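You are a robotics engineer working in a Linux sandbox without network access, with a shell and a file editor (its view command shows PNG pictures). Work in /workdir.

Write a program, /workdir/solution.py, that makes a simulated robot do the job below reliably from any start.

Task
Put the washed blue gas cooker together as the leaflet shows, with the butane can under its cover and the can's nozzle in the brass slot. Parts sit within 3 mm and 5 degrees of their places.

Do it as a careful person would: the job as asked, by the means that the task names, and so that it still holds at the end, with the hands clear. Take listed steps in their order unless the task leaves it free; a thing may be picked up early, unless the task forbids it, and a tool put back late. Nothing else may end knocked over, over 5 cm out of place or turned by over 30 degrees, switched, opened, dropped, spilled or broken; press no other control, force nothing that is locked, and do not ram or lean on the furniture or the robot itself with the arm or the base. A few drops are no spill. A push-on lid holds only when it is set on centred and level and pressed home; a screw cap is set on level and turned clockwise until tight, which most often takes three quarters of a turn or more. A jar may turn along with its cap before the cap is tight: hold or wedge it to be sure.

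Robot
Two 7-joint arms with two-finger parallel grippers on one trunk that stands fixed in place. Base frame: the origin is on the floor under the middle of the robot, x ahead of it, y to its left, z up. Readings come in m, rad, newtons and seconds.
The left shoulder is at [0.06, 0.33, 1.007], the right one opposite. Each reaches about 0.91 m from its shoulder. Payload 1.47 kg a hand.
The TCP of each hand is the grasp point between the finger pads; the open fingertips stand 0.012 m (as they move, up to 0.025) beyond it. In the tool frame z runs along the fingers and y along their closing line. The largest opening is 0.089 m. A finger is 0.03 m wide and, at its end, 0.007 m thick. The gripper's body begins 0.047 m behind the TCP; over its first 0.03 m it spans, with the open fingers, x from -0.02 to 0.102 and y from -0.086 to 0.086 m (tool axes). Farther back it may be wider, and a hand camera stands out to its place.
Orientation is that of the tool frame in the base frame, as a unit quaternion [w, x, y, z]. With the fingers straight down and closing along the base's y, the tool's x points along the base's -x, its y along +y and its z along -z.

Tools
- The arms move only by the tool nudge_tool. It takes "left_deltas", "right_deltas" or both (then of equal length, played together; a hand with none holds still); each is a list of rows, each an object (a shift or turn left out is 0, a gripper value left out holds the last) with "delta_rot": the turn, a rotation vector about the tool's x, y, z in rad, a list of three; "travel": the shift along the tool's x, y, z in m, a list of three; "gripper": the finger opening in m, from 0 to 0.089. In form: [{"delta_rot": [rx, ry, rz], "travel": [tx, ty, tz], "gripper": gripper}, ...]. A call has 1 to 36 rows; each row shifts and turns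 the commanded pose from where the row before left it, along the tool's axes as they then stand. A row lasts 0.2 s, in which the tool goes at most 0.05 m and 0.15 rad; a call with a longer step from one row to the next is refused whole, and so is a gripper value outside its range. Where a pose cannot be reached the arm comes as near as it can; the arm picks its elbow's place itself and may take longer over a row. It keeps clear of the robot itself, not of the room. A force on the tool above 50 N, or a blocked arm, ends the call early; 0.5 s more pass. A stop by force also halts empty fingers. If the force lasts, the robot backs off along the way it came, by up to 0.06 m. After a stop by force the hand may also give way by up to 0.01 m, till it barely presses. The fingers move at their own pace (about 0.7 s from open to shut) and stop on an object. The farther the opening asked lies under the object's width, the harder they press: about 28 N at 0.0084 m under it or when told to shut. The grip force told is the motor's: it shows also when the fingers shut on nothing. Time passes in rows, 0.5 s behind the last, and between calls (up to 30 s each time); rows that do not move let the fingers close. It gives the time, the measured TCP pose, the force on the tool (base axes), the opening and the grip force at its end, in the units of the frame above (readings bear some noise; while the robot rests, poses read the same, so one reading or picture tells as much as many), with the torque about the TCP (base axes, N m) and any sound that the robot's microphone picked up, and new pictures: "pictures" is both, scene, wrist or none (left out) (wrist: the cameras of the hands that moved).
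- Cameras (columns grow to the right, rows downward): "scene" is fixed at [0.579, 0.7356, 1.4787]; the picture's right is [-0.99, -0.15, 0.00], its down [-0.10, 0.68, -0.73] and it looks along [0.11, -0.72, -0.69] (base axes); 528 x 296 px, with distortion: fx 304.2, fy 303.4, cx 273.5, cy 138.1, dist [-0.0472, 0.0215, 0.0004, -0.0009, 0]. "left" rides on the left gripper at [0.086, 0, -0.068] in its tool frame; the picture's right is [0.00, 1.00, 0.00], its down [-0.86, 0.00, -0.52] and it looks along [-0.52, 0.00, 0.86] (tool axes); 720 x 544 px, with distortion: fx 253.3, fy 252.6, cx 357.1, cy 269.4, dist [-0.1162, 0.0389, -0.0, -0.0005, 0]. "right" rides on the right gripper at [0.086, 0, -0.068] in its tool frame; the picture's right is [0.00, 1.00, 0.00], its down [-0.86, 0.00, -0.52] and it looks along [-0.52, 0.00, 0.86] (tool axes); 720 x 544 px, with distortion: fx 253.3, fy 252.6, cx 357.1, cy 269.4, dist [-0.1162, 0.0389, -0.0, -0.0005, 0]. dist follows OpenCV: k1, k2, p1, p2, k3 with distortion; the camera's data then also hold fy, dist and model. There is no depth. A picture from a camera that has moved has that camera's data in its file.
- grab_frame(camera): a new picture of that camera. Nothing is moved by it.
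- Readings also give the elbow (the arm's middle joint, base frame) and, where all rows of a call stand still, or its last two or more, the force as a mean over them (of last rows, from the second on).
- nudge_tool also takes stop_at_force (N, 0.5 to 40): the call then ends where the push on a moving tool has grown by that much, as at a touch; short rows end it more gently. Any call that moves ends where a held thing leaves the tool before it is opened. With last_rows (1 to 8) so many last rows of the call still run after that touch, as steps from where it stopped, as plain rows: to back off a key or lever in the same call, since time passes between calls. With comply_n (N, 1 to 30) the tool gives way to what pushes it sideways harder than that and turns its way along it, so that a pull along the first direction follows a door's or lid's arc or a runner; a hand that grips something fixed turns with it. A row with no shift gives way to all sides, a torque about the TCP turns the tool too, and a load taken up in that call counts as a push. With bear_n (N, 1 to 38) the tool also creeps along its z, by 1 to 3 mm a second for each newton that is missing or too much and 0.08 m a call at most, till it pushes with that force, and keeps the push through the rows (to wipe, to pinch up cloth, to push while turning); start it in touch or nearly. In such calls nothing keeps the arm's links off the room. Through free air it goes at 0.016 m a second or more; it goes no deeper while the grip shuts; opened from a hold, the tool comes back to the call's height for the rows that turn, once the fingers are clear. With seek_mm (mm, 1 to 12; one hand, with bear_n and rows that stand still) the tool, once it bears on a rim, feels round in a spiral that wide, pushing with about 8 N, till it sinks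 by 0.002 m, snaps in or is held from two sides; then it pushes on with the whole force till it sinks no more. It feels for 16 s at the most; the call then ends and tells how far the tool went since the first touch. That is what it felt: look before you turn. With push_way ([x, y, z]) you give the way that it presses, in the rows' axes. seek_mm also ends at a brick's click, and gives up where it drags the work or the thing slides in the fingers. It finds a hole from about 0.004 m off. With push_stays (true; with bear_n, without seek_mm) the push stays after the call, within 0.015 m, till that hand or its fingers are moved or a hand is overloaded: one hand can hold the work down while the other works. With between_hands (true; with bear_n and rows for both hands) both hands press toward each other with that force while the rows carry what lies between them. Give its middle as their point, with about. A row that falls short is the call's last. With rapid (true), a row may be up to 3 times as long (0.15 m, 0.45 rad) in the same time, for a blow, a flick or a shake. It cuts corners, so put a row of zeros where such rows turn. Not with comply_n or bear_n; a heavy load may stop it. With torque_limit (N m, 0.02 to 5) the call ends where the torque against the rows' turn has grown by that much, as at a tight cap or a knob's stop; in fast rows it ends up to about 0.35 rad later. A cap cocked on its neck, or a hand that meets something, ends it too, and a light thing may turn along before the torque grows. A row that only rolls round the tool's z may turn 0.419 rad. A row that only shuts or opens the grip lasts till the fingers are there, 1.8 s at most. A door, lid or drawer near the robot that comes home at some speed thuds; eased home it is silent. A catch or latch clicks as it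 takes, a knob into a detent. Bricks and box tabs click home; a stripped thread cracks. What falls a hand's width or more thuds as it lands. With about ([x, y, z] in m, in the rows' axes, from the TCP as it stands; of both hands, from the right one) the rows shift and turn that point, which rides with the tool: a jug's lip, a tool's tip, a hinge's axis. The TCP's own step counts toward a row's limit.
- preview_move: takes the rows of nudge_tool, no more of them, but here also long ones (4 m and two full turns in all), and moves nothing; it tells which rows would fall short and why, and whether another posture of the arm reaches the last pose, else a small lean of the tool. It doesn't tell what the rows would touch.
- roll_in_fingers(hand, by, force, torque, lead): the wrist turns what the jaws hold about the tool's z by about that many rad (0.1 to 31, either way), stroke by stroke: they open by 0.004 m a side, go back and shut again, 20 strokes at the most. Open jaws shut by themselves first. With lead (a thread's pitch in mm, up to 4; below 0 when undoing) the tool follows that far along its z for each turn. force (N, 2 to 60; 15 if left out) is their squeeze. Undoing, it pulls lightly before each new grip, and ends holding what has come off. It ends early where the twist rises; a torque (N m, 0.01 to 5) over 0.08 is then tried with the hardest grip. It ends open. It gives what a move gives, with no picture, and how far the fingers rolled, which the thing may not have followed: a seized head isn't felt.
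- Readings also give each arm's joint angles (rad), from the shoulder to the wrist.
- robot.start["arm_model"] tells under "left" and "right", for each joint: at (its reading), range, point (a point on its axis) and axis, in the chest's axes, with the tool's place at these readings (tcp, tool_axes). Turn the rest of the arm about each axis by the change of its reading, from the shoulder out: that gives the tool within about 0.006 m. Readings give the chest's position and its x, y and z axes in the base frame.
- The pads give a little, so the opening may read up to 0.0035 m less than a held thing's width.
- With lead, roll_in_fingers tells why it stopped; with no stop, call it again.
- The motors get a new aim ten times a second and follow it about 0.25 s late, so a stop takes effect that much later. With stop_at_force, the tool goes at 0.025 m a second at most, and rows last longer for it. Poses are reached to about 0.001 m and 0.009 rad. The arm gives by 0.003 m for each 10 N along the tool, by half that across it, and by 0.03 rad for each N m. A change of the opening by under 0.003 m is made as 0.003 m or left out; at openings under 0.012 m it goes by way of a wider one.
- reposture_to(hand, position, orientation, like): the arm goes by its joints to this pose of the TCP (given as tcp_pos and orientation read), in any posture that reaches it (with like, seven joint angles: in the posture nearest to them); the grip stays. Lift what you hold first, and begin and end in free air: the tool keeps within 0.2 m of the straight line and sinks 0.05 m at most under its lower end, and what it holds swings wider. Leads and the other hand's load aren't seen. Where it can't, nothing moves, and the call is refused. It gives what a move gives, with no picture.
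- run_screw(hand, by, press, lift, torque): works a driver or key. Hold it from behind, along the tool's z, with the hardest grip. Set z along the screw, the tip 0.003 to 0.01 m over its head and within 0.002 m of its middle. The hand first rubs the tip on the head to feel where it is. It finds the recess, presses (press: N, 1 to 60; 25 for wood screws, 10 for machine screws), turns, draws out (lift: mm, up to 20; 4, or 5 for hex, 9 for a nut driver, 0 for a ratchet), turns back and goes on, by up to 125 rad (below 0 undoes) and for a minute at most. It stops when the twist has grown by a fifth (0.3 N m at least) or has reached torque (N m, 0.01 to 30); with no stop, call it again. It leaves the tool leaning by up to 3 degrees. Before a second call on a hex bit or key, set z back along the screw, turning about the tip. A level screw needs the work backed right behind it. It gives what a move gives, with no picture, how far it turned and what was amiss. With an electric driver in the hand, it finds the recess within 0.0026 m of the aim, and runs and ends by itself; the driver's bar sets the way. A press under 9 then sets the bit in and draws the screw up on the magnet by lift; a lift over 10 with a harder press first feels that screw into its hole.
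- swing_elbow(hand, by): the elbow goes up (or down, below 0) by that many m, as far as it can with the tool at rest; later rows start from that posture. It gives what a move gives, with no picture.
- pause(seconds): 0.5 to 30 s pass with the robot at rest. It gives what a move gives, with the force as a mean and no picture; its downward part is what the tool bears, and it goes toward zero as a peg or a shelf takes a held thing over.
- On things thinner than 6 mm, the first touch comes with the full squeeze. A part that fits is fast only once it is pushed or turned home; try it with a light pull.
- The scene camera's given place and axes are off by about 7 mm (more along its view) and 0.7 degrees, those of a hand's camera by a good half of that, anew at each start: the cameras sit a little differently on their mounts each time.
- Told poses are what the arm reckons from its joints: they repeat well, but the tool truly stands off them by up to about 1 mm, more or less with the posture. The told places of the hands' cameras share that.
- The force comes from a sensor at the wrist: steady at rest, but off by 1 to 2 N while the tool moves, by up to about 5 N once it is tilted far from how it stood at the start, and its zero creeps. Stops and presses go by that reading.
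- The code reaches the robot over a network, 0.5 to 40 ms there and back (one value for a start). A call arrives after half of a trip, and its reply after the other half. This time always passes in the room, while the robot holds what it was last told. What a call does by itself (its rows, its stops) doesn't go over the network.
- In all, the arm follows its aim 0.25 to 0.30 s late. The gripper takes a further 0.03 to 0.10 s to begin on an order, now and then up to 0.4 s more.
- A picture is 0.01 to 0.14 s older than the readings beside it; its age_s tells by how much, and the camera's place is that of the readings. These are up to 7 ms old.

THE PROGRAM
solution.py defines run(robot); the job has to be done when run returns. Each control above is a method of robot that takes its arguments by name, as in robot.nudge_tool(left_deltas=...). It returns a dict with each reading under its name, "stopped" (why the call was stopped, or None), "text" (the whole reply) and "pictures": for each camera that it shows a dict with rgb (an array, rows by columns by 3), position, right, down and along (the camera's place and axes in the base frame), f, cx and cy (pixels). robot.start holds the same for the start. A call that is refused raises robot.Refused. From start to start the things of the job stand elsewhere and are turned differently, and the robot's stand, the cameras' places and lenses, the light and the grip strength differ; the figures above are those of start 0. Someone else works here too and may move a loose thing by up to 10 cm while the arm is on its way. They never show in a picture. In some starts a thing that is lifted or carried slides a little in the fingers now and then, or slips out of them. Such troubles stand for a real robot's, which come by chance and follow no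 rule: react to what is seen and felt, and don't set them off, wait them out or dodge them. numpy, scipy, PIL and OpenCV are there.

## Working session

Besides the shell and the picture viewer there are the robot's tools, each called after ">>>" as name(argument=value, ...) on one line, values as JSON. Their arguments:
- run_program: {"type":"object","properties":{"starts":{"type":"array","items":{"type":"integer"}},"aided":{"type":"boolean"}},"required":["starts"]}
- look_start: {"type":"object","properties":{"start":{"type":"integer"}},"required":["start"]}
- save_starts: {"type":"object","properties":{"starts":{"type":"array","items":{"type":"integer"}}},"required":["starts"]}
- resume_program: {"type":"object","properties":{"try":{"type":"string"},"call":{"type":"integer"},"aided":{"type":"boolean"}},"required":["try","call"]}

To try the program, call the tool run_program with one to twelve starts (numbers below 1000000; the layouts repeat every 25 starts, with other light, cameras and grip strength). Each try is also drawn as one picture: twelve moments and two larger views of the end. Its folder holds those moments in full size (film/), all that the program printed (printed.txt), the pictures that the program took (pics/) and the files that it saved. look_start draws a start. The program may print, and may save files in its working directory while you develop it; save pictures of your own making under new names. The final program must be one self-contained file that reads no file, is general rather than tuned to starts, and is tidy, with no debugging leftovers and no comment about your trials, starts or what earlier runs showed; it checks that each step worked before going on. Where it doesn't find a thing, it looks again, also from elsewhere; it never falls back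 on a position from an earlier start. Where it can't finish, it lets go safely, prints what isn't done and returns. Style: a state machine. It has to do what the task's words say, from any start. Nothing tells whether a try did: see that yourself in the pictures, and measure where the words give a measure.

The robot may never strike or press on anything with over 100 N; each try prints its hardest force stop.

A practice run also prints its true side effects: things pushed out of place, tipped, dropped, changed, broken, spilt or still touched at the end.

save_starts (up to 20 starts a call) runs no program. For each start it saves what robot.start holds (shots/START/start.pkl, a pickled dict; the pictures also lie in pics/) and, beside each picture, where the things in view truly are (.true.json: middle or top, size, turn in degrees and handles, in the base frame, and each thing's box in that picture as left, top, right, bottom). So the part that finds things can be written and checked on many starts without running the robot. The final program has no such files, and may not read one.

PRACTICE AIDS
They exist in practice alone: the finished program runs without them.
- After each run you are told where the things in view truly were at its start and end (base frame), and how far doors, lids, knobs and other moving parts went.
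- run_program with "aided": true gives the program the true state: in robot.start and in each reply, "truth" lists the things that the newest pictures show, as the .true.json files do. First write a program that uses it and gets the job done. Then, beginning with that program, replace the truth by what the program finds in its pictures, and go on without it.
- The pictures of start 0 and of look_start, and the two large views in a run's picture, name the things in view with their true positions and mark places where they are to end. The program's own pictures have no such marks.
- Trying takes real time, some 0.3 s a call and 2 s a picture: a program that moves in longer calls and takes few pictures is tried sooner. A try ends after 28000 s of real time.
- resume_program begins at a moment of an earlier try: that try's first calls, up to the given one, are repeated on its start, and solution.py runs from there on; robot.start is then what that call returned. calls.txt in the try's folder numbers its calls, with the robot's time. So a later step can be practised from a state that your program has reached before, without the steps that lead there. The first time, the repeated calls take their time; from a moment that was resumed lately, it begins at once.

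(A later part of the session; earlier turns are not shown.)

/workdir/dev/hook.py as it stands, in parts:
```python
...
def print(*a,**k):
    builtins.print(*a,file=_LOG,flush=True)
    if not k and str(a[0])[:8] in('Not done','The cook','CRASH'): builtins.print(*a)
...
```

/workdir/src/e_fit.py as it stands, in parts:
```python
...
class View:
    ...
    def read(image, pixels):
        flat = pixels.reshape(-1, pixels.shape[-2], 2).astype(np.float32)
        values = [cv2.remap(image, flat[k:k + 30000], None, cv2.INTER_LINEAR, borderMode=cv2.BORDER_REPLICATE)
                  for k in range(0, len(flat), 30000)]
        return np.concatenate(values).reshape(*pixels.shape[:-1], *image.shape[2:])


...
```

```bash
cd /workdir && cat src/h_arm.py; sed -n 1,280p src/i_job.py
```

```text
# ------------------------------------------------------------------------------------------------ motion

FREE_STEP, LOADED_STEP, NEAR_STEP, TOUCH_STEP = 0.04, 0.025, 0.005, 0.0015


class Setback(Exception):
    """A step did not go as it should."""


class NoWay(Setback):
    """There is no clear path to a pose."""


class Slip(Setback):
    """The held part has left the hand."""


class Arm:
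    """One arm.  Its moves are relative, so it keeps an estimate of the pose that the motors aim at.
    glare is the share of its camera's latest pictures that was burnt out."""

    def __init__(self, robot, hand):
        self.robot, self.hand, self.reply = robot, hand, robot.start
        self.aim, self.lens, self.glare = self.pose, Lens(), 0.0
        self.side = 1 if hand == "left" else -1
        self.parking = pose([0.33, self.side * 0.47, 1.1], rot(Z * (math.pi - self.side * 0.5)) @ FINGERS_DOWN)

    @property
    def pose(self):
        return told_pose(self.reply, self.hand)

    @property
    def parked(self):
        return gap(self.pose, self.parking)[0] < 0.03

    @property
    def joints(self):
        return np.array(self.reply[self.hand + "_joint angles"])

    @property
    def opening(self):
        return float(np.clip(self.reply[self.hand + "_opening"], 0, WIDE_OPEN))

    @property
    def force(self):
        return np.array(self.reply.get(self.hand + "_mean force", self.reply[self.hand + "_force"]))

    def rows(self, path):
        steps = [inverse(a) @ b for a, b in zip([self.aim, *path], path)]
        return [{"travel": step[:3, 3].tolist(), "delta_rot": rotvec(step[:3, :3]).tolist()} for step in steps]

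    def nudge(self, rows, goal, **options):
        """Plays rows that lead to the goal.  Returns why the arm did not get there, or None."""
        self.reply = self.robot.nudge_tool(**{self.hand + "_deltas": rows}, **options)
        distance, angle = gap(self.pose, goal)
        stopped = self.reply["stopped"] or ("the arm fell short" if distance > 12 * MM or angle > 4 * DEG else None)
        self.aim = self.pose if stopped or distance > 2.5 * MM else nudged(goal, 0.25 * offset_from(self.pose, goal))
        if stopped and "left the tool" in stopped:
            raise Slip("the part has left the hand")
        return stopped

    def rest(self, **options):
        self.nudge([{"travel": [0.0, 0.0, 0.0]}] * 2, self.aim, **options)

    def can_follow(self, path):
        rows = self.rows(path[::-math.ceil(len(path) / 36)][::-1])
        return not self.robot.preview_move(**{self.hand + "_deltas": rows}).get(self.hand + " hand would fall short")

    def follow(self, corners, step, **options):
        """Moves along straight lines through the poses.  Returns why the arm stopped early, or None."""
        path = [T for a, b in zip([self.aim, *corners], corners) for T in line(a, b, step)]
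        for k in range(0, len(path), 36):
            piece = path[k:k + 36]
            stopped = self.nudge(self.rows(piece), piece[-1], **options)
            if stopped:
                return stopped
        return None

    def move(self, corners, step, **options):
        """Like follow, for moves that must not stop early."""
        stopped = self.follow(corners, step, **options)
        if stopped:
            raise Setback(stopped)

    def set_fingers(self, opening):
        self.nudge([{"gripper": float(opening)}], self.aim)
        self.rest()

    def reposture(self, goal, joints):
        """Goes by the joints; False where the robot finds no way."""
        x, y, z, w = Rotation.from_matrix(goal[:3, :3]).as_quat()
        try:
            self.reply = self.robot.reposture_to(hand=self.hand, position=goal[:3, 3].tolist(),
                                                 orientation=[w, x, y, z], like=joints.tolist())
        except self.robot.Refused:
            return False
        self.aim = self.pose
        return not self.reply["stopped"] and gap(self.pose, goal)[0] < 12 * MM

    def look(self):
        self.rest(pictures="wrist")
        view = View(self.reply["pictures"][self.hand], self.opening, self.lens)
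        self.glare += 0.3 * (view.burnt.mean() - self.glare)
        return view

# ------------------------------------------------------------------------------------- the state machine

SEARCH_ORDER = (BODY, COVER, CAN, PAN, SUPPORT, RING, CAP, CUP)
MOST_STEPS, MOST_GRASPS, MOST_SEARCHES = 600, 12, 3
MOST_INSERTIONS, MOST_LOCATINGS, MOST_SETBACKS = 4, 4, 4    # in one hold of a part
ABOVE_ALL, HAND_RADIUS = 0.21, 0.11
WIDE_SWING = 0.9


class State(enum.Enum):
    """Each state is carried out by the method of Job that bears its name, and that returns the next state."""
    SURVEY, SEARCH, PLAN, APPROACH, GRASP, DRAG, LIFT, HAND_OVER, CARRY, LOCATE = range(10)
    ALIGN, INSERT, RELEASE, INSPECT, PUT_ASIDE, RECOVER, REVIEW, GIVE_UP, END = range(10, 19)


def centred(tool, pick):
    """The tool's pose, moved along its closing line to the middle of the pick: the pads centre what they take."""
    return tool @ pose(Y * (inverse(tool) @ pick)[1, 3])


class Job:
    def __init__(self, robot):
        self.arms = {hand: Arm(robot, hand) for hand in ("left", "right")}
        self.planner = Planner({hand: Chain(robot.start, hand) for hand in self.arms})
        self.world = World()
        self.task = None      # the transfer in hand
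        self.held = None      # the pose of the held part in the tool's frame
        self.turn = None      # in which of its like turns the held part is to be put down
        self.origin = None    # where the held part was taken from
        self.glimpses = []    # the latest views of the part that is to be taken next
        self.missing = {}     # the things that are lost, and the points where they were last seen
        self.shunned = collections.defaultdict(list)
        self.grasps, self.searches, self.doubts = (collections.Counter() for _ in range(3))
        self.insertions = self.locatings = self.setbacks = 0

    def run(self):
        state, steps = State.SURVEY, 0
        while state is not State.END:
            steps += 1
            if steps > MOST_STEPS or self.setbacks > 2 * MOST_SETBACKS:
                state = State.GIVE_UP
            try:
                state = self.carry_out(state)
            except Exception as setback:    # whatever went wrong, the hands have to be freed and the scene looked at
                print(f"Setback in {state.name}: {setback}.")
                self.setbacks += 1
                if isinstance(setback, Slip):
                    self.lose_part()
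                elif self.task:
                    self.shunned[self.part].append(self.task.pick)
                state = State.END if state is State.GIVE_UP else State.RECOVER

    def carry_out(self, state):
        return getattr(self, state.name.lower())()

    # ---- moving

    @property
    def arm(self):
        return self.arms[self.task.hand]

    @property
    def part(self):
        return self.task.part

    @property
    def deck(self):
        return apply(self.world.poses[BODY], Z * DECK * MM)

    @property
    def target(self):
        """The pose in which the held part is to end."""
        return (self.world.seat(self.part) if self.task.spot is None else self.task.spot) @ self.turn

    def load(self, arm):
        """Points all over what the arm holds, in its tool's frame."""
        return part_balls(self.part, self.held) if self.holds(arm) else np.zeros((1, 4))

    def holds(self, arm):
        return self.held is not None and arm is self.arm

    def tool_at(self, height, aside=0.0):
        """The tool's pose that has the held part at a height over its target."""
        return shifted(self.target @ inverse(self.held), Z * height + aside)

    def still_over_target(self, height):
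        distance, angle = gap(self.arm.pose, self.tool_at(height))
        return distance < 8 * MM and angle < 8 * DEG

    def hop(self, arm, goal):
        """Goes by the joints into the easiest posture for the goal.  False where that cannot be done."""
        q, strain = self.planner.chains[arm.hand].postures([goal])
        return np.isfinite(strain[0]) and arm.reposture(goal, q[0])

    def glide(self, arm, goal, beside=()):
        """Takes a hand and its load to the goal in straight lines, over all that is in the way.  False if it cannot."""
        spheres = np.vstack([hand_balls(round(arm.opening, 3)), self.load(arm)])
        routes = self.planner.routes(arm.hand, arm.joints, arm.aim, goal, spheres, [*self.world.obstacles(), *beside])
        for legs in itertools.islice(routes, 3):
            if arm.can_follow(sum(legs, [])):
                for leg in legs:
                    if max(gap(arm.aim, leg[-1])) > 2 * MM:
                        arm.move(leg, LOADED_STEP if self.holds(arm) else FREE_STEP)
                return True
        return False

    def travel(self, arm, goal, beside=()):
        """Takes a hand to the goal.  The other arm makes room first, unless it is among the obstacles beside.
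        Long straight moves wind the arm up, so an empty hand makes its wide swings by the joints, high up."""
        for other in self.arms.values():
            if other is not arm and goal is not arm.parking and not beside and not other.parked:
                self.travel(other, other.parking)
        near = np.abs(self.planner.chains[arm.hand].postures([goal])[0][0] - arm.joints)[:5].max() < WIDE_SWING
        if (near or beside or self.holds(arm)) and self.glide(arm, goal, beside):
            return
        high = self.world.table + ABOVE_ALL + max(np.linalg.norm(self.load(arm)[:, :3], axis=1).max(), HAND_RADIUS)
        start, end = (self.planner.gate(self.world, arm.hand, T, high) for T in (arm.aim, goal))
        if not beside and (arm.pose[2, 3] > high or self.glide(arm, start)):
            self.hop(arm, end)
        if not self.glide(arm, goal, beside):
            raise NoWay("there is no clear way")

    def withdraw(self, arm, height):
        """Raises the hand, an empty one along its pads; at the end of its reach it comes in toward the shoulder."""
        closing = arm.aim[:3, 1] * (self.held is None)
        top = shifted(arm.aim, unit(Z - closing * closing[2]) * height)
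        if arm.follow([top], NEAR_STEP, stop_at_force=10):
            inward = unit((self.planner.chains[arm.hand].shoulder - top[:3, 3]) * [1, 1, 0])
            arm.follow([shifted(top, inward * 0.3 * (top - arm.pose)[2, 3])], NEAR_STEP, stop_at_force=15)

    def close_on(self, arm, grip):
        """Shuts the fingers, and tells whether they have stopped on something of the right width."""
        arm.set_fingers(0)
        return -5 * MM < arm.opening - grip.width < 3.5 * MM

    def lower(self, aside):
        """Lowers the held part till it bears on something.  Returns its height over the target."""
        self.arm.follow([self.tool_at(-9 * MM, aside)], TOUCH_STEP, stop_at_force=self.part.push)
        return (self.arm.pose - self.tool_at(0))[2, 3]

    def feel_in(self):
        """Lowers the held part onto its seat.  Where it catches, it is tried again a little aside: the cover along its
        length till its ends are over the blocks, else the way it is pushed, or in a spiral.  Returns its height."""
        arm, part = self.arm, self.part
        arm.rest()
        unloaded, centre, height = arm.force, 0.0, self.lower(0.0)
        for probe, lengthwise in enumerate((-1, -2, -3, 1, -4, 2, -5, 3)):
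            if not part.caught * (0.6 if probe < 2 else 1) < height < part.entry + 6 * MM:
                break
            arm.rest()
            here, push = (arm.pose - self.tool_at(height))[:3, 3], (arm.force - unloaded) * [1, 1, 0]
            if part is COVER and height > part.entry / 2:
                aside = centre = self.world.poses[BODY][:3, 1] * lengthwise * 1.3 * MM
            elif np.linalg.norm(push) > 0.7:
                aside = here + unit(push) * 0.8 * MM
            else:
                radius = math.sqrt(probe * self.insertions) * 0.75 * MM
                aside = centre + rot(Z * 2.4 * (probe + 8 * self.insertions)) @ X * radius
            arm.follow([self.tool_at(height + 1.5 * MM, way) for way in (here, aside)], TOUCH_STEP, stop_at_force=6)
            height = self.lower(aside)
        return height

    # ---- looking

    def look(self, arm):
        """A picture from a hand.  If that holds a part, the picture also tells how the part sits in it."""
        view = arm.look()
        if self.holds(arm):
            fit = fit_held(self.part, self.held, self.world, view)
            if arm.opening < max(self.task.grip.width - 8 * MM, 1.5 * MM) and fit.merit < 0.5:
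                raise Slip(f"the {self.part.name} is not in the hand")
            if fit.merit > (0.45 if fit.dazzled else 0.25):
                self.held = inverse(view.tool) @ fit.pose
            view.add_screen(self.part.shape, view.tool @ self.held)
        return view

    def look_at(self, point, distance, count):
        """Pictures of a point from different sides, taken by the loaded hand if there is one."""
        arms = list(self.arms.values()) if self.held is None else [self.arm]
        hands, load, views = {arm.hand: 25 * arm.glare for arm in arms}, self.load(arms[0]), []
        for hand, tool in self.planner.viewpoints(self.world, hands, load, point, distance + load[:, 2].max()):
            with contextlib.suppress(NoWay):
                self.travel(self.arms[hand], tool)
                views.append(self.look(self.arms[hand]))
            if len(views) == count:
                break
        return views

    def verify(self, thing, views, spans=(4, 2)):
        """The thing's fit right where it is thought to be."""
        return fit_pose(self.world.shape(thing), self.world.poses[thing], views, self.world.others(thing), spans, SNUG)

    def note(self, thing, fit):
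        """Takes a new sighting into the world, or counts the thing as lost.  Returns how far it has moved."""
        old = self.world.poses.get(thing)
        if fit is None:
            if old is not None:
                self.missing[thing] = apply(old, thing.shape.middle)
                self.world = self.world if thing is BODY else self.world.without(thing)
            return np.inf
        self.missing.pop(thing, None)
        self.world = self.world.with_part(thing, fit.pose)
        strayed = np.inf if old is None else gap(old, fit.pose)[0]
        if thing is BODY and strayed > 6 * MM:
            self.world.stance = fit.pose
        return strayed

    def track(self, thing, views):
        return self.note(thing, refind(thing, self.world, views)) if views else 0.0

    def cooker_in_doubt(self, view):
        """Measures the cooker in a picture of the loaded hand.  True if it may not be where it was."""
        fit = fit_cooker(self.world, [view])
        if fit.score > 0.45 and gap(fit.pose, self.world.poses[BODY])[0] < 3.5 * MM:
            self.note(BODY, fit)
            return False
        return self.locatings < MOST_LOCATINGS

    def refresh(self, views, but=None):
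        """Finds anew each loose thing that the views show not to be where it was.  True if there was one."""
        changed = False
        for thing in SEARCH_ORDER:
            if thing is not but and thing in self.world.poses and thing not in self.world.seated:
                fit = self.verify(thing, views)
                if fit.seen > 40 and fit.score < 0.25 and not fit.dazzled:
                    changed |= self.track(thing, views) > 5 * MM
        return changed

    def lose_part(self):
        if self.held is not None:
            x, y, _ = apply(self.arm.pose @ self.held, self.part.shape.middle)
            self.missing[self.part] = np.array([x, y, self.world.ground(np.array([x, y])) + 0.01])
            self.held = None

    def seating_error(self, part, views):
        """The part's fit on the cooker, and its miss as a share of what is allowed."""
        seat, others = self.world.seat(part), self.world.others(part)
        T = self.world.poses.get(part, seat)
        level = min(seat @ part.turns, key=lambda turned: gap(turned, T)[1])
        free = max((fit_pose(part.shape, shifted(level, Z * h * MM), views, others, slack=[5 * MM] * 3 + [0.1] * 3)
                    for h in (0, 5, 12)), key=lambda fit: fit.merit)
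        fit = fit_pose(part.shape, level, views, others, slack=ON_THE_FLAT, axes=self.world.poses[BODY][:3, :3])
        fit = fit if fit.score > free.score - 0.08 else free
        distance = np.linalg.norm(apply(fit.pose, part.shape.middle) - apply(seat, part.shape.middle))
        angle = angle_between(fit.pose[:3, 2], seat[:3, 2]) if part.round else gap(fit.pose, level)[1]
        return fit, max(distance / (2.8 * MM), angle / (4 * DEG)) if fit.sure else np.inf

    def accept(self, part, views, least_score=0.5):
        """Counts the part as seated if the views bear that out."""
        fit, error = self.seating_error(part, views)
        seated = error < 1 and fit.score > least_score
        if seated:
            self.note(part, fit)
            self.world.set_seated([*self.world.seated, part])
            print(f"The {part.name} is in place.")
        return fit, seated

    # ---- states

    def survey(self):
        """Looks over the table with both hands, and finds the board, the cooker and its parts."""
        views, wider = [], 0.06 * self.searches[BOARD]
        self.searches[BOARD] += 1
        self.hop(self.arms["right"], self.arms["right"].parking)
        for arm in self.arms.values():
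            mine = []
            for y, azimuth, lean in ((0.36, 10, 15), (0.02, -60, 10), (0.16, 50, 20)):
                point = np.array([0.62, arm.side * y, WORKTOP])
                self.hop(arm, gaze(point, 0.33 + wider, (180 + arm.side * azimuth) * DEG, lean * DEG))
                mine.append(self.look(arm))
            self.hop(arm, arm.parking)
            align_lens(arm.lens, mine)
            views += mine
        board = find_board(views)
        if board is None:
            return State.SURVEY if self.searches[BOARD] < MOST_SEARCHES else State.GIVE_UP
        self.world.poses[BOARD], self.missing = board, dict.fromkeys(SEARCH_ORDER, board[:3, 3])
        for thing in SEARCH_ORDER:
            self.note(thing, find(thing, self.world, views))
```

```bash
cd /workdir && sed -n 281,560p src/i_job.py
```

```text
            if thing in (BODY, SEARCH_ORDER[-1]):
                calibrate(self.world, views)
        self.world.stance = self.world.poses.get(BODY)
        return State.PLAN

    def search(self):
        """Looks for a lost thing: first round where it was last seen, then all along the board."""
        thing = min(self.missing, key=lambda thing: (self.searches[thing], SEARCH_ORDER.index(thing)))
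        self.searches[thing] += 1
        board, views = self.world.poses[BOARD], []
        sweep = [apply(board, (x, y, 0)) for x in (0, -0.14) for y in (0.38, 0.13, -0.13, -0.38)]
        rounds = [([self.missing[thing]], 0.2 + 0.04 * self.searches[thing], 3), (sweep[:4], 0.28, 2), (sweep[4:], 0.3, 1)]
        for points, distance, count in rounds:
            for point in points:
                views += self.look_at(point, distance, count)
            self.refresh(views, but=thing)
            if self.grasps[thing] and thing is not BODY and self.accept(thing, views)[1]:
                break
            fits = [find(thing, self.world, views, toppled) for toppled in (False, True)[:1 + (thing is not BODY)]]
            if any(fits):
                self.note(thing, max(filter(None, fits), key=lambda fit: fit.merit))
                break
        else:
            if self.grasps[thing] and thing is not BODY:
                self.accept(thing, views, least_score=0.4)
        if thing not in self.missing:
            self.searches[thing] = 0
        return State.PLAN if self.held is None else State.CARRY

    def plan(self):
        """Chooses what to move next, and how."""
        world, planner = self.world, self.planner
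        left = [part for part in PARTS if part not in world.seated]
        if not left:
            return State.REVIEW
        part, needed = left[0], {BODY, left[0]} & set(self.missing)
        if any(self.searches[thing] >= MOST_SEARCHES for thing in needed) or self.grasps[part] >= MOST_GRASPS:
            return State.GIVE_UP
        if needed or any(not self.searches[thing] for thing in self.missing):
            return State.SEARCH
        self.task = None
        if CUP in left and self.grasps[BODY] < 3:
            beyond = [later for later in left if planner.seat_cost(world, later) > 3.5]
            self.task = beyond and (planner.drag(world, beyond, 1.2) or planner.drag(world, beyond, 2.5))
        if not self.task:
            grasps = planner.grasps(world, part, self.shunned[part])
            self.task = (planner.transfer(world, grasps) or planner.relay(world, part, grasps)
                         or planner.turn_over(world, part, self.shunned[part]))
        if self.task:
            return State.APPROACH
        self.doubts[part] += 1
        self.note(part, None)
        return State.SEARCH if self.doubts[part] < MOST_SEARCHES else State.GIVE_UP

    def approach(self):
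        """Brings the hand before the part and looks whether all is still as it was."""
        arm, part, pick = self.arm, self.part, self.task.pick
        self.travel(arm, pick @ pose(-STANDOFF * Z))
        views = [self.look(arm)]
        there = self.verify(part, views)
        self.glimpses = views + (self.glimpses[:2] if there.score > 0.3 else [])
        strayed = 0 if there.dazzled else self.track(part, self.glimpses)
        if self.refresh(views, but=part) or strayed > 6 * MM:
            return State.PLAN
        tools = self.world.poses[part] @ part.turns @ self.task.grip.tool
        self.task = self.task._replace(pick=min(tools, key=lambda tool: gap(tool, pick)[1]))
        return State.GRASP if gap(self.task.pick, pick)[1] < 10 * DEG else State.PLAN

    def grasp(self):
        """Feels its way in, looks that the part is between the fingers, and shuts them."""
        arm, part, grip, pick = self.arm, self.part, self.task.grip, self.task.pick
        self.grasps[part] += 1
        self.glimpses = []
        arm.set_fingers(grip.wide)
        if not arm.follow([pick @ pose(-Z * d) for d in (STANDOFF - 5 * MM, 25 * MM)], NEAR_STEP, stop_at_force=5):
            arm.follow([pick], 0.003, stop_at_force=5)
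        there = self.verify(part, [self.look(arm)], (8, 4, 2))
        if there.dazzled or there.score > 0.3 and gap(there.pose, self.world.poses[part])[0] < 6 * MM:
            if gap(arm.pose, pick)[0] < 3 * MM and self.close_on(arm, grip):
                if part is BODY:
                    return State.DRAG
                self.origin = self.world.poses.pop(part)
                self.held = inverse(centred(arm.pose, pick)) @ self.origin
                self.insertions = self.locatings = self.setbacks = 0
                return State.LIFT
            self.shunned[part].append(pick)
            arm.set_fingers(grip.wide)
        arm.follow([pick @ pose(-STANDOFF * Z)], NEAR_STEP, stop_at_force=10)
        arm.set_fingers(WIDE_OPEN)
        self.track(part, [self.look(arm)])
        return State.PLAN

    def drag(self):
        """Slides the cooker nearer by its post."""
        arm, body, start = self.arm, self.world.poses[BODY], self.arm.aim
        arm.follow([shifted(start, (self.task.spot - body)[:3, 3] * [1, 1, 0])], NEAR_STEP, stop_at_force=25)
        self.world = self.world.with_part(BODY, shifted(body, (arm.pose - start)[:3, 3] * [1, 1, 0]))
        arm.set_fingers(self.task.grip.loose)
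        self.withdraw(arm, 0.08)
        arm.set_fingers(WIDE_OPEN)
        self.track(BODY, [self.look(arm)])
        return State.PLAN

    def lift(self):
        arm = self.arm
        arm.move([shifted(arm.aim, Z * 0.04)], NEAR_STEP, stop_at_force=15)
        self.look(arm)
        return State.CARRY

    def hand_over(self):
        """Passes the part to the other hand, which takes it from its right side."""
        giver, part = self.arm, self.part
        meeting = self.planner.meeting(self.world, self.task, self.held)
        if not meeting:
            return State.PUT_ASIDE
        offer, task = meeting
        taker, held = self.arms[task.hand], self.held
        self.travel(giver, offer)
        self.look(giver)
        if max(np.divide(gap(held, self.held), (5 * MM, 8 * DEG))) > 1:
            return State.HAND_OVER
        hand = whole_hand(round(giver.opening, 3))
        self.travel(taker, task.pick @ pose(-STANDOFF * Z), [Obstacle(hand, giver.pose, 0, 0)])
        T = giver.pose @ self.held
        fit = fit_pose(part.shape, T, [self.look(taker)], [(hand, giver.pose)], slack=SNUG)
        T = fit.pose if fit.sure else T
        pick = min(T @ part.turns @ task.grip.tool, key=lambda tool: gap(tool, task.pick)[1])
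        taker.set_fingers(task.grip.wide)
        stopped = taker.follow([pick @ pose(-Z * (STANDOFF - 5 * MM)), pick], 0.003, stop_at_force=4)
        if stopped or not self.close_on(taker, task.grip):
            raise Setback(f"the {part.name} was not taken over")
        loose, self.task, self.held = self.task.grip.loose, task, inverse(centred(taker.pose, pick)) @ T
        giver.set_fingers(loose)
        giver.move([giver.aim @ pose(-STANDOFF * Z)], NEAR_STEP)
        giver.set_fingers(WIDE_OPEN)
        self.travel(giver, giver.parking, [Obstacle(whole_hand(round(taker.opening, 3)), taker.pose, 0, 0),
                                           Obstacle(part.shape, T, 0, 0)])
        self.look(taker)
        return State.CARRY

    def carry(self):
        """Takes the part high over its target, and looks whether the cooker is still there."""
        arm, part, task = self.arm, self.part, self.task
        if task.hand_over:
            return State.HAND_OVER
        if task.spot is None and BODY in self.missing:
            return State.SEARCH if self.searches[BODY] < MOST_SEARCHES else State.PUT_ASIDE
        tools, cost = (a[0] for a in self.planner.places(self.world, task.hand, part, [task.grip], task.spot, self.held))
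        if cost.min() > task.cost + 4:
            return State.PUT_ASIDE
        self.turn = part.turns[np.argmin(cost + [0.1 * gap(tool, arm.pose)[1] for tool in tools])]
        self.travel(arm, self.tool_at(part.entry + OVERLOOK))
        view = self.look(arm)
        if task.spot is None and self.cooker_in_doubt(view):
            return State.LOCATE
        return State.ALIGN if self.still_over_target(part.entry + OVERLOOK) else State.CARRY

    def locate(self):
        """Finds the cooker anew from farther off, where the held part hides less of it."""
        self.locatings += 1
        self.track(BODY, self.look_at(self.deck, 0.23, 2))
        return State.CARRY

    def align(self):
        """Close over the seat, measures the part and the cooker in one picture."""
        arm, part = self.arm, self.part
        if self.task.spot is None:
            arm.follow([self.tool_at(part.entry + HOVER)], NEAR_STEP, stop_at_force=5)
            if self.cooker_in_doubt(self.look(arm)):
                return State.LOCATE
            if not self.still_over_target(part.entry + HOVER):
                self.insertions += 1
                return State.CARRY if self.insertions < MOST_INSERTIONS else State.PUT_ASIDE
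        return State.INSERT

    def insert(self):
        """Lowers the part onto its target.  The depth that it reaches tells whether it is in."""
        arm, part, seating = self.arm, self.part, self.task.spot is None
        self.insertions += 1
        arm.follow([self.tool_at(part.entry + 4 * MM if seating else 10 * MM)], NEAR_STEP, stop_at_force=5)
        height = self.feel_in() if seating else self.lower(0.0)
        if -8 * MM < height < part.caught if seating else height < 8 * MM:
            return State.RELEASE
        self.withdraw(arm, max(part.entry + HOVER - height, 5 * MM))
        if not seating or self.insertions >= MOST_INSERTIONS:
            return State.PUT_ASIDE
        return State.LOCATE if self.insertions % 2 else State.ALIGN

    def release(self):
        arm, part = self.arm, self.part
        self.world.poses[part], self.held = self.target, None
        arm.set_fingers(self.task.grip.loose)
        self.withdraw(arm, part.entry + OVERLOOK)
        arm.set_fingers(WIDE_OPEN)
        return State.INSPECT

    def inspect(self):
        """Checks that the part lies as it should, from more sides if the first look leaves a doubt."""
        part, views = self.part, [self.look(self.arm)]
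        if self.task.spot is not None:
            self.track(part, views)
            return State.PLAN
        for again in (False, True):
            if again:
                views += self.look_at(apply(self.world.seat(part), part.shape.middle), 0.17, 2)
            self.track(BODY, views)
            fit, seated = self.accept(part, views)
            if seated:
                return State.PLAN
        self.note(part, fit if fit.merit > 0.45 else None)
        return State.PLAN

    def put_aside(self):
        """Finds a free spot for a part that cannot be seated as it is held: to lie level or else as it hangs."""
        task, part = self.task, self.part
        self.shunned[part].append(task.pick)
        level = [*sorted(free_spots(self.world, part), key=lambda spot: gap(spot, self.origin)[0])[:60], self.origin]
        hanging = pose(rotation=task.pick[:3, :3] @ self.held[:3, :3])
        hanging = shifted(hanging, -apply(hanging, part.shape.middle))
        height = self.world.poses[BOARD][2, 3] - lowest(part, hanging) + 10 * MM
        askew = [shifted(hanging, [*apply(spot, part.shape.middle)[:2], height]) for spot in level]
        for spot in level + askew:
            if task.spot is None or gap(spot, task.spot)[0] > 0.03:
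                cost = self.planner.places(self.world, task.hand, part, [task.grip], spot, self.held)[1].min()
                if cost < 3:
                    self.task = task._replace(cost=cost, spot=spot, hand_over=False)
                    return State.CARRY
        return State.GIVE_UP

    def recover(self):
        """After a setback: frees the hands, and looks at how things stand now."""
        for arm in self.arms.values():
            if not arm.parked and not self.holds(arm):
                arm.set_fingers(min(arm.opening + 0.012, WIDE_OPEN))
                arm.follow([arm.aim @ pose(-0.04 * Z)], NEAR_STEP, stop_at_force=10)
                arm.set_fingers(WIDE_OPEN)
                self.refresh([self.look(arm)])
        if self.held is None:
            return State.PLAN if BOARD in self.world.poses else State.SURVEY
        self.withdraw(self.arm, 0.02)
        self.look(self.arm)
        return State.CARRY if self.setbacks % MOST_SETBACKS else State.PUT_ASIDE

    def review(self):
        """Looks the finished cooker over and clears the hands."""
        views = self.look_at(self.deck, 0.24, 2)
        self.track(BODY, views)
        for part in (SUPPORT, CAP, COVER):
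            fit, error = self.seating_error(part, views)
            if error > 1.6:
                self.world.set_seated(other for other in self.world.seated if other is not part)
                self.note(part, None)
                return State.PLAN
        for arm in self.arms.values():
            self.travel(arm, arm.parking)
        print("The cooker is put together.")
        return State.END

    def give_up(self):
        """Sets down what is held, clears the hands and tells what is not done."""
        print("Not done:", ", ".join(part.name for part in PARTS if part not in self.world.seated) or "the last check")
        if self.held is not None:
            arm = self.arm
            drop = lowest(self.part, arm.pose @ self.held) - self.world.table
            self.held = None
            arm.follow([shifted(arm.aim, -Z * drop)], 0.003, stop_at_force=4)
            arm.set_fingers(self.task.grip.loose)
            self.withdraw(arm, 0.1)
        return State.END


def run(robot):
    Job(robot).run()
```

```bash
cd /workdir && awk 'length > 120 {print FILENAME":"FNR": "length}' src/*.py; cat src/*.py > /tmp/all.py; python -m pyflakes /tmp/all.py 2>&1 | head; python - <<'E'
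import ast,re,collections
s=open('/tmp/all.py').read()
t=ast.parse(s)
names=collections.Counter(re.findall(r'[A-Za-z_][A-Za-z_0-9]*',s))
for n in ast.walk(t):
    if isinstance(n,(ast.FunctionDef,ast.ClassDef)) and names[n.name]<2: print('def',n.name)
    if isinstance(n,ast.Name) and isinstance(n.ctx,ast.Store) and names[n.id]<2: print('var',n.id)
    if isinstance(n,ast.Attribute) and isinstance(n.ctx,ast.Store) and names[n.attr]<2: print('attr',n.attr)
E
cat dev/sub.py; cat dev/hook.py; cat dev/rec.py
```

```text
src/d_models.py:30: 129
src/d_models.py:47: 125
src/e_fit.py:56: 121
src/e_fit.py:210: 121
src/f_find.py:209: 122
src/f_find.py:229: 125
src/f_find.py:232: 124
src/g_plan.py:98: 121
src/g_plan.py:260: 129
src/g_plan.py:354: 121
src/g_plan.py:368: 121
src/i_job.py:292: 123
src/i_job.py:428: 121
python3.13: No module named pyflakes
def survey
def approach
def lift
def locate
def insert
def inspect
def put_aside
def recover
def review
def give_up
def sub(fn,a,b):
    s=open(fn).read(); assert s.count(a)==1,(fn,s.count(a),a); open(fn,'w').write(s.replace(a,b))
def between(fn,a,b,new):
    s=open(fn).read(); i=s.index(a); j=s.index(b,i) if b else len(s); open(fn,'w').write(s[:i]+new+s[j:])

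# ---- development only
import time as _time, traceback
_LOG=open('dev.log','w'); _TRUTH={}
def _log(*a): builtins.print(*a,file=_LOG,flush=True)
np.set_printoptions(precision=1,suppress=True,linewidth=200)
_NAMES={BODY:'blue cooker body',PAN:'round drip pan',SUPPORT:'black pan support',CUP:'silver burner cup',RING:'brass flame ring',CAP:'black burner cap',CAN:'green butane can',COVER:'blue can cover'}
def _err(th,T):
    t=_TRUTH.get(_NAMES.get(th))
    if t is None: return ''
    c=apply(T,th.shape.middle if th is not BODY else [0,-0.009,0.0413]); d=(c-t['centre'])/MM
    return f"err{d} yaw{wrap(heading(T)-t['yaw']*DEG,th.period)/DEG if not th.round else 0:.1f} tilt{tilt(T)/DEG:.1f}/{t['tilt']}"
class _Rec(Recorder):
    def _keep(self,name,kw,r):
        super()._keep(name,kw,r)
        if r.get('truth') and r.get('pictures'): _TRUTH.clear(); _TRUTH.update({t['name']:t for t in r['truth']})
        n=len(self.log)-1
        if name=='preview_move':
            for k,v in r.items():
                if 'short' in k and v: _log('   preview short',str(v)[:150])
        elif name=="reposture_to" and n>16: _log(f"   #{n} hop",r["stopped"] or "")
        elif r.get('stopped'):
            h='left' if 'left_deltas' in kw else 'right'
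            _log(f"   #{n} {'SLIP' if 'left the tool' in r['stopped'] else 'touch' if 'as was asked' in r['stopped'] else r['stopped'][:170]} z{r[h+'_tcp_pos'][2]*1000:.1f} F{np.array(r[h+'_force'])} open{r[h+'_opening']*1000:.1f}")
_refind,_fit_held,_find=refind,fit_held,find
def refind(th,w,v):
    f=_refind(th,w,v); _log('   refind',th.name,f and f'm{f.merit:.2f} s{f.seen:.0f} moved{(f.pose-w.poses[th])[:3,3]/MM if th in w.poses else 0} {_err(th,f.pose)}'); return f
def find(th,w,v,*a,**k):
    f=_find(th,w,v,*a,**k); _log('   find',th.name,a,f and f'm{f.merit:.2f} s{f.seen:.0f} at{f.pose[:3,3]*1000} {_err(th,f.pose)}'); return f
_fit_pose=fit_pose; _fit_cooker=fit_cooker
def fit_cooker(w,v):
    f=_fit_cooker(w,v); _log('   cooker',f'sc{f.score:.2f} s{f.seen:.0f} moved{(f.pose-w.poses[BODY])[:3,3]/MM} {_err(BODY,f.pose)}'); return f
def fit_pose(*a,**k):
    f=_fit_pose(*a,**k)
    if len(a)>4 and a[4]==(8,4,2): _log(f'   there{" DAZZLED"*f.dazzled} sc{f.score:.2f} s{f.seen:.0f} d{(f.pose-a[1])[:3,3]/MM}')
    return f
def fit_held(p,held,w,v):
    f=_fit_held(p,held,w,v); o=offset_from(inverse(v.tool)@f.pose,held)
    _log('   held',f'{"DAZZLED "*f.dazzled}m{f.merit:.2f} s{f.seen:.0f} change{o[:3]/MM}{o[3:]/DEG} {_err(p,f.pose)}'); return f
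class _Job(Job):
    def carry_out(self,state):
        t=self.task; r=self.arms['left'].robot; t0=_time.process_time()
        _log(f"#{len(r.log)-1} {state.name}",*([t.part.name,t.hand,f'cost{t.cost:.1f} lean{angle_between(-t.pick[:3,2],Z)/DEG:.0f} spot={t.spot is not None}'] if state is State.APPROACH else []))
        try: s=super().carry_out(state)
        except Setback as e: raise
        except Exception: _log(traceback.format_exc()); print('CRASH'); raise
        if state is State.GRASP: _log(f'   opening {self.arm.opening*1000:.1f} miss{(self.arm.pose-t.pick)[:3,3]/MM}')
        if state is State.INSERT: _log(f"   at{(self.arm.pose-self.tool_at(0))[:3,3]/MM} F{np.array(self.arm.reply[t.hand+'_force'])}")
        if state is State.SURVEY and BOARD in self.world.poses:
            _log('   board',self.world.poses[BOARD][:3,3]*1000,*[(a.lens.mount-NOMINAL_MOUNT)[:3,3]/MM for a in self.arms.values()])
        return s
    def hop(self,arm,goal):
        ok=super().hop(arm,goal)
        if not ok: _log('   HOP FAILED None',arm.hand,arm.pose[:3,3]*1000,goal[:3,3]*1000,arm.joints)
        return ok
    def look(self,arm):
        v=super().look(arm); r=arm.robot
        r.log[-1][2]['state']=dict(mount=arm.lens.mount.copy(),poses={t.name:T for t,T in self.world.poses.items()},seated=[t.name for t in self.world.seated],stance=self.world.stance,held=self.held,part=self.task and self.task.part.name)
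        return v
    def seating_error(self,part,views):
        f,e=super().seating_error(part,views); B=self.world.poses[BODY]
        _log(f"   seating {part.name} e{e:.2f} m{f.merit:.2f} s{f.seen:.0f} off{B[:3,:3].T@(apply(f.pose,part.shape.middle)-apply(self.world.seat(part),part.shape.middle))/MM} {_err(part,f.pose)}"); return f,e
import builtins
def print(*a,**k):
    builtins.print(*a,file=_LOG,flush=True)
    if not k and str(a[0])[:8] in('Not done','The cook','CRASH'): builtins.print(*a)
def run(robot):
    robot=_Rec(robot)
    try: _Job(robot).run()
    except Exception: _log(traceback.format_exc()); print('CRASH')
    finally: robot.save()

# ---- development only: records every reply
import pickle as _pickle
class Recorder:
    def __init__(self, robot):
        self._robot = robot; self.start = robot.start; self.Refused = robot.Refused
        self.log = []; self._keep('start', {}, robot.start)
    def _keep(self, name, kw, r):
        d = {k: v for k, v in r.items() if k not in ('pictures', 'text')}
        d['pictures'] = {c: {k: v for k, v in p.items() if k != 'rgb'} for c, p in r.get('pictures', {}).items()}
        self.log.append((name, kw, d))
    def __getattr__(self, name):
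        def call(**kw):
            r = getattr(self._robot, name)(**kw)
            self._keep(name, kw, r)
            return r
        return call
    def save(self):
        _pickle.dump(self.log, open('log.pkl', 'wb'))
```

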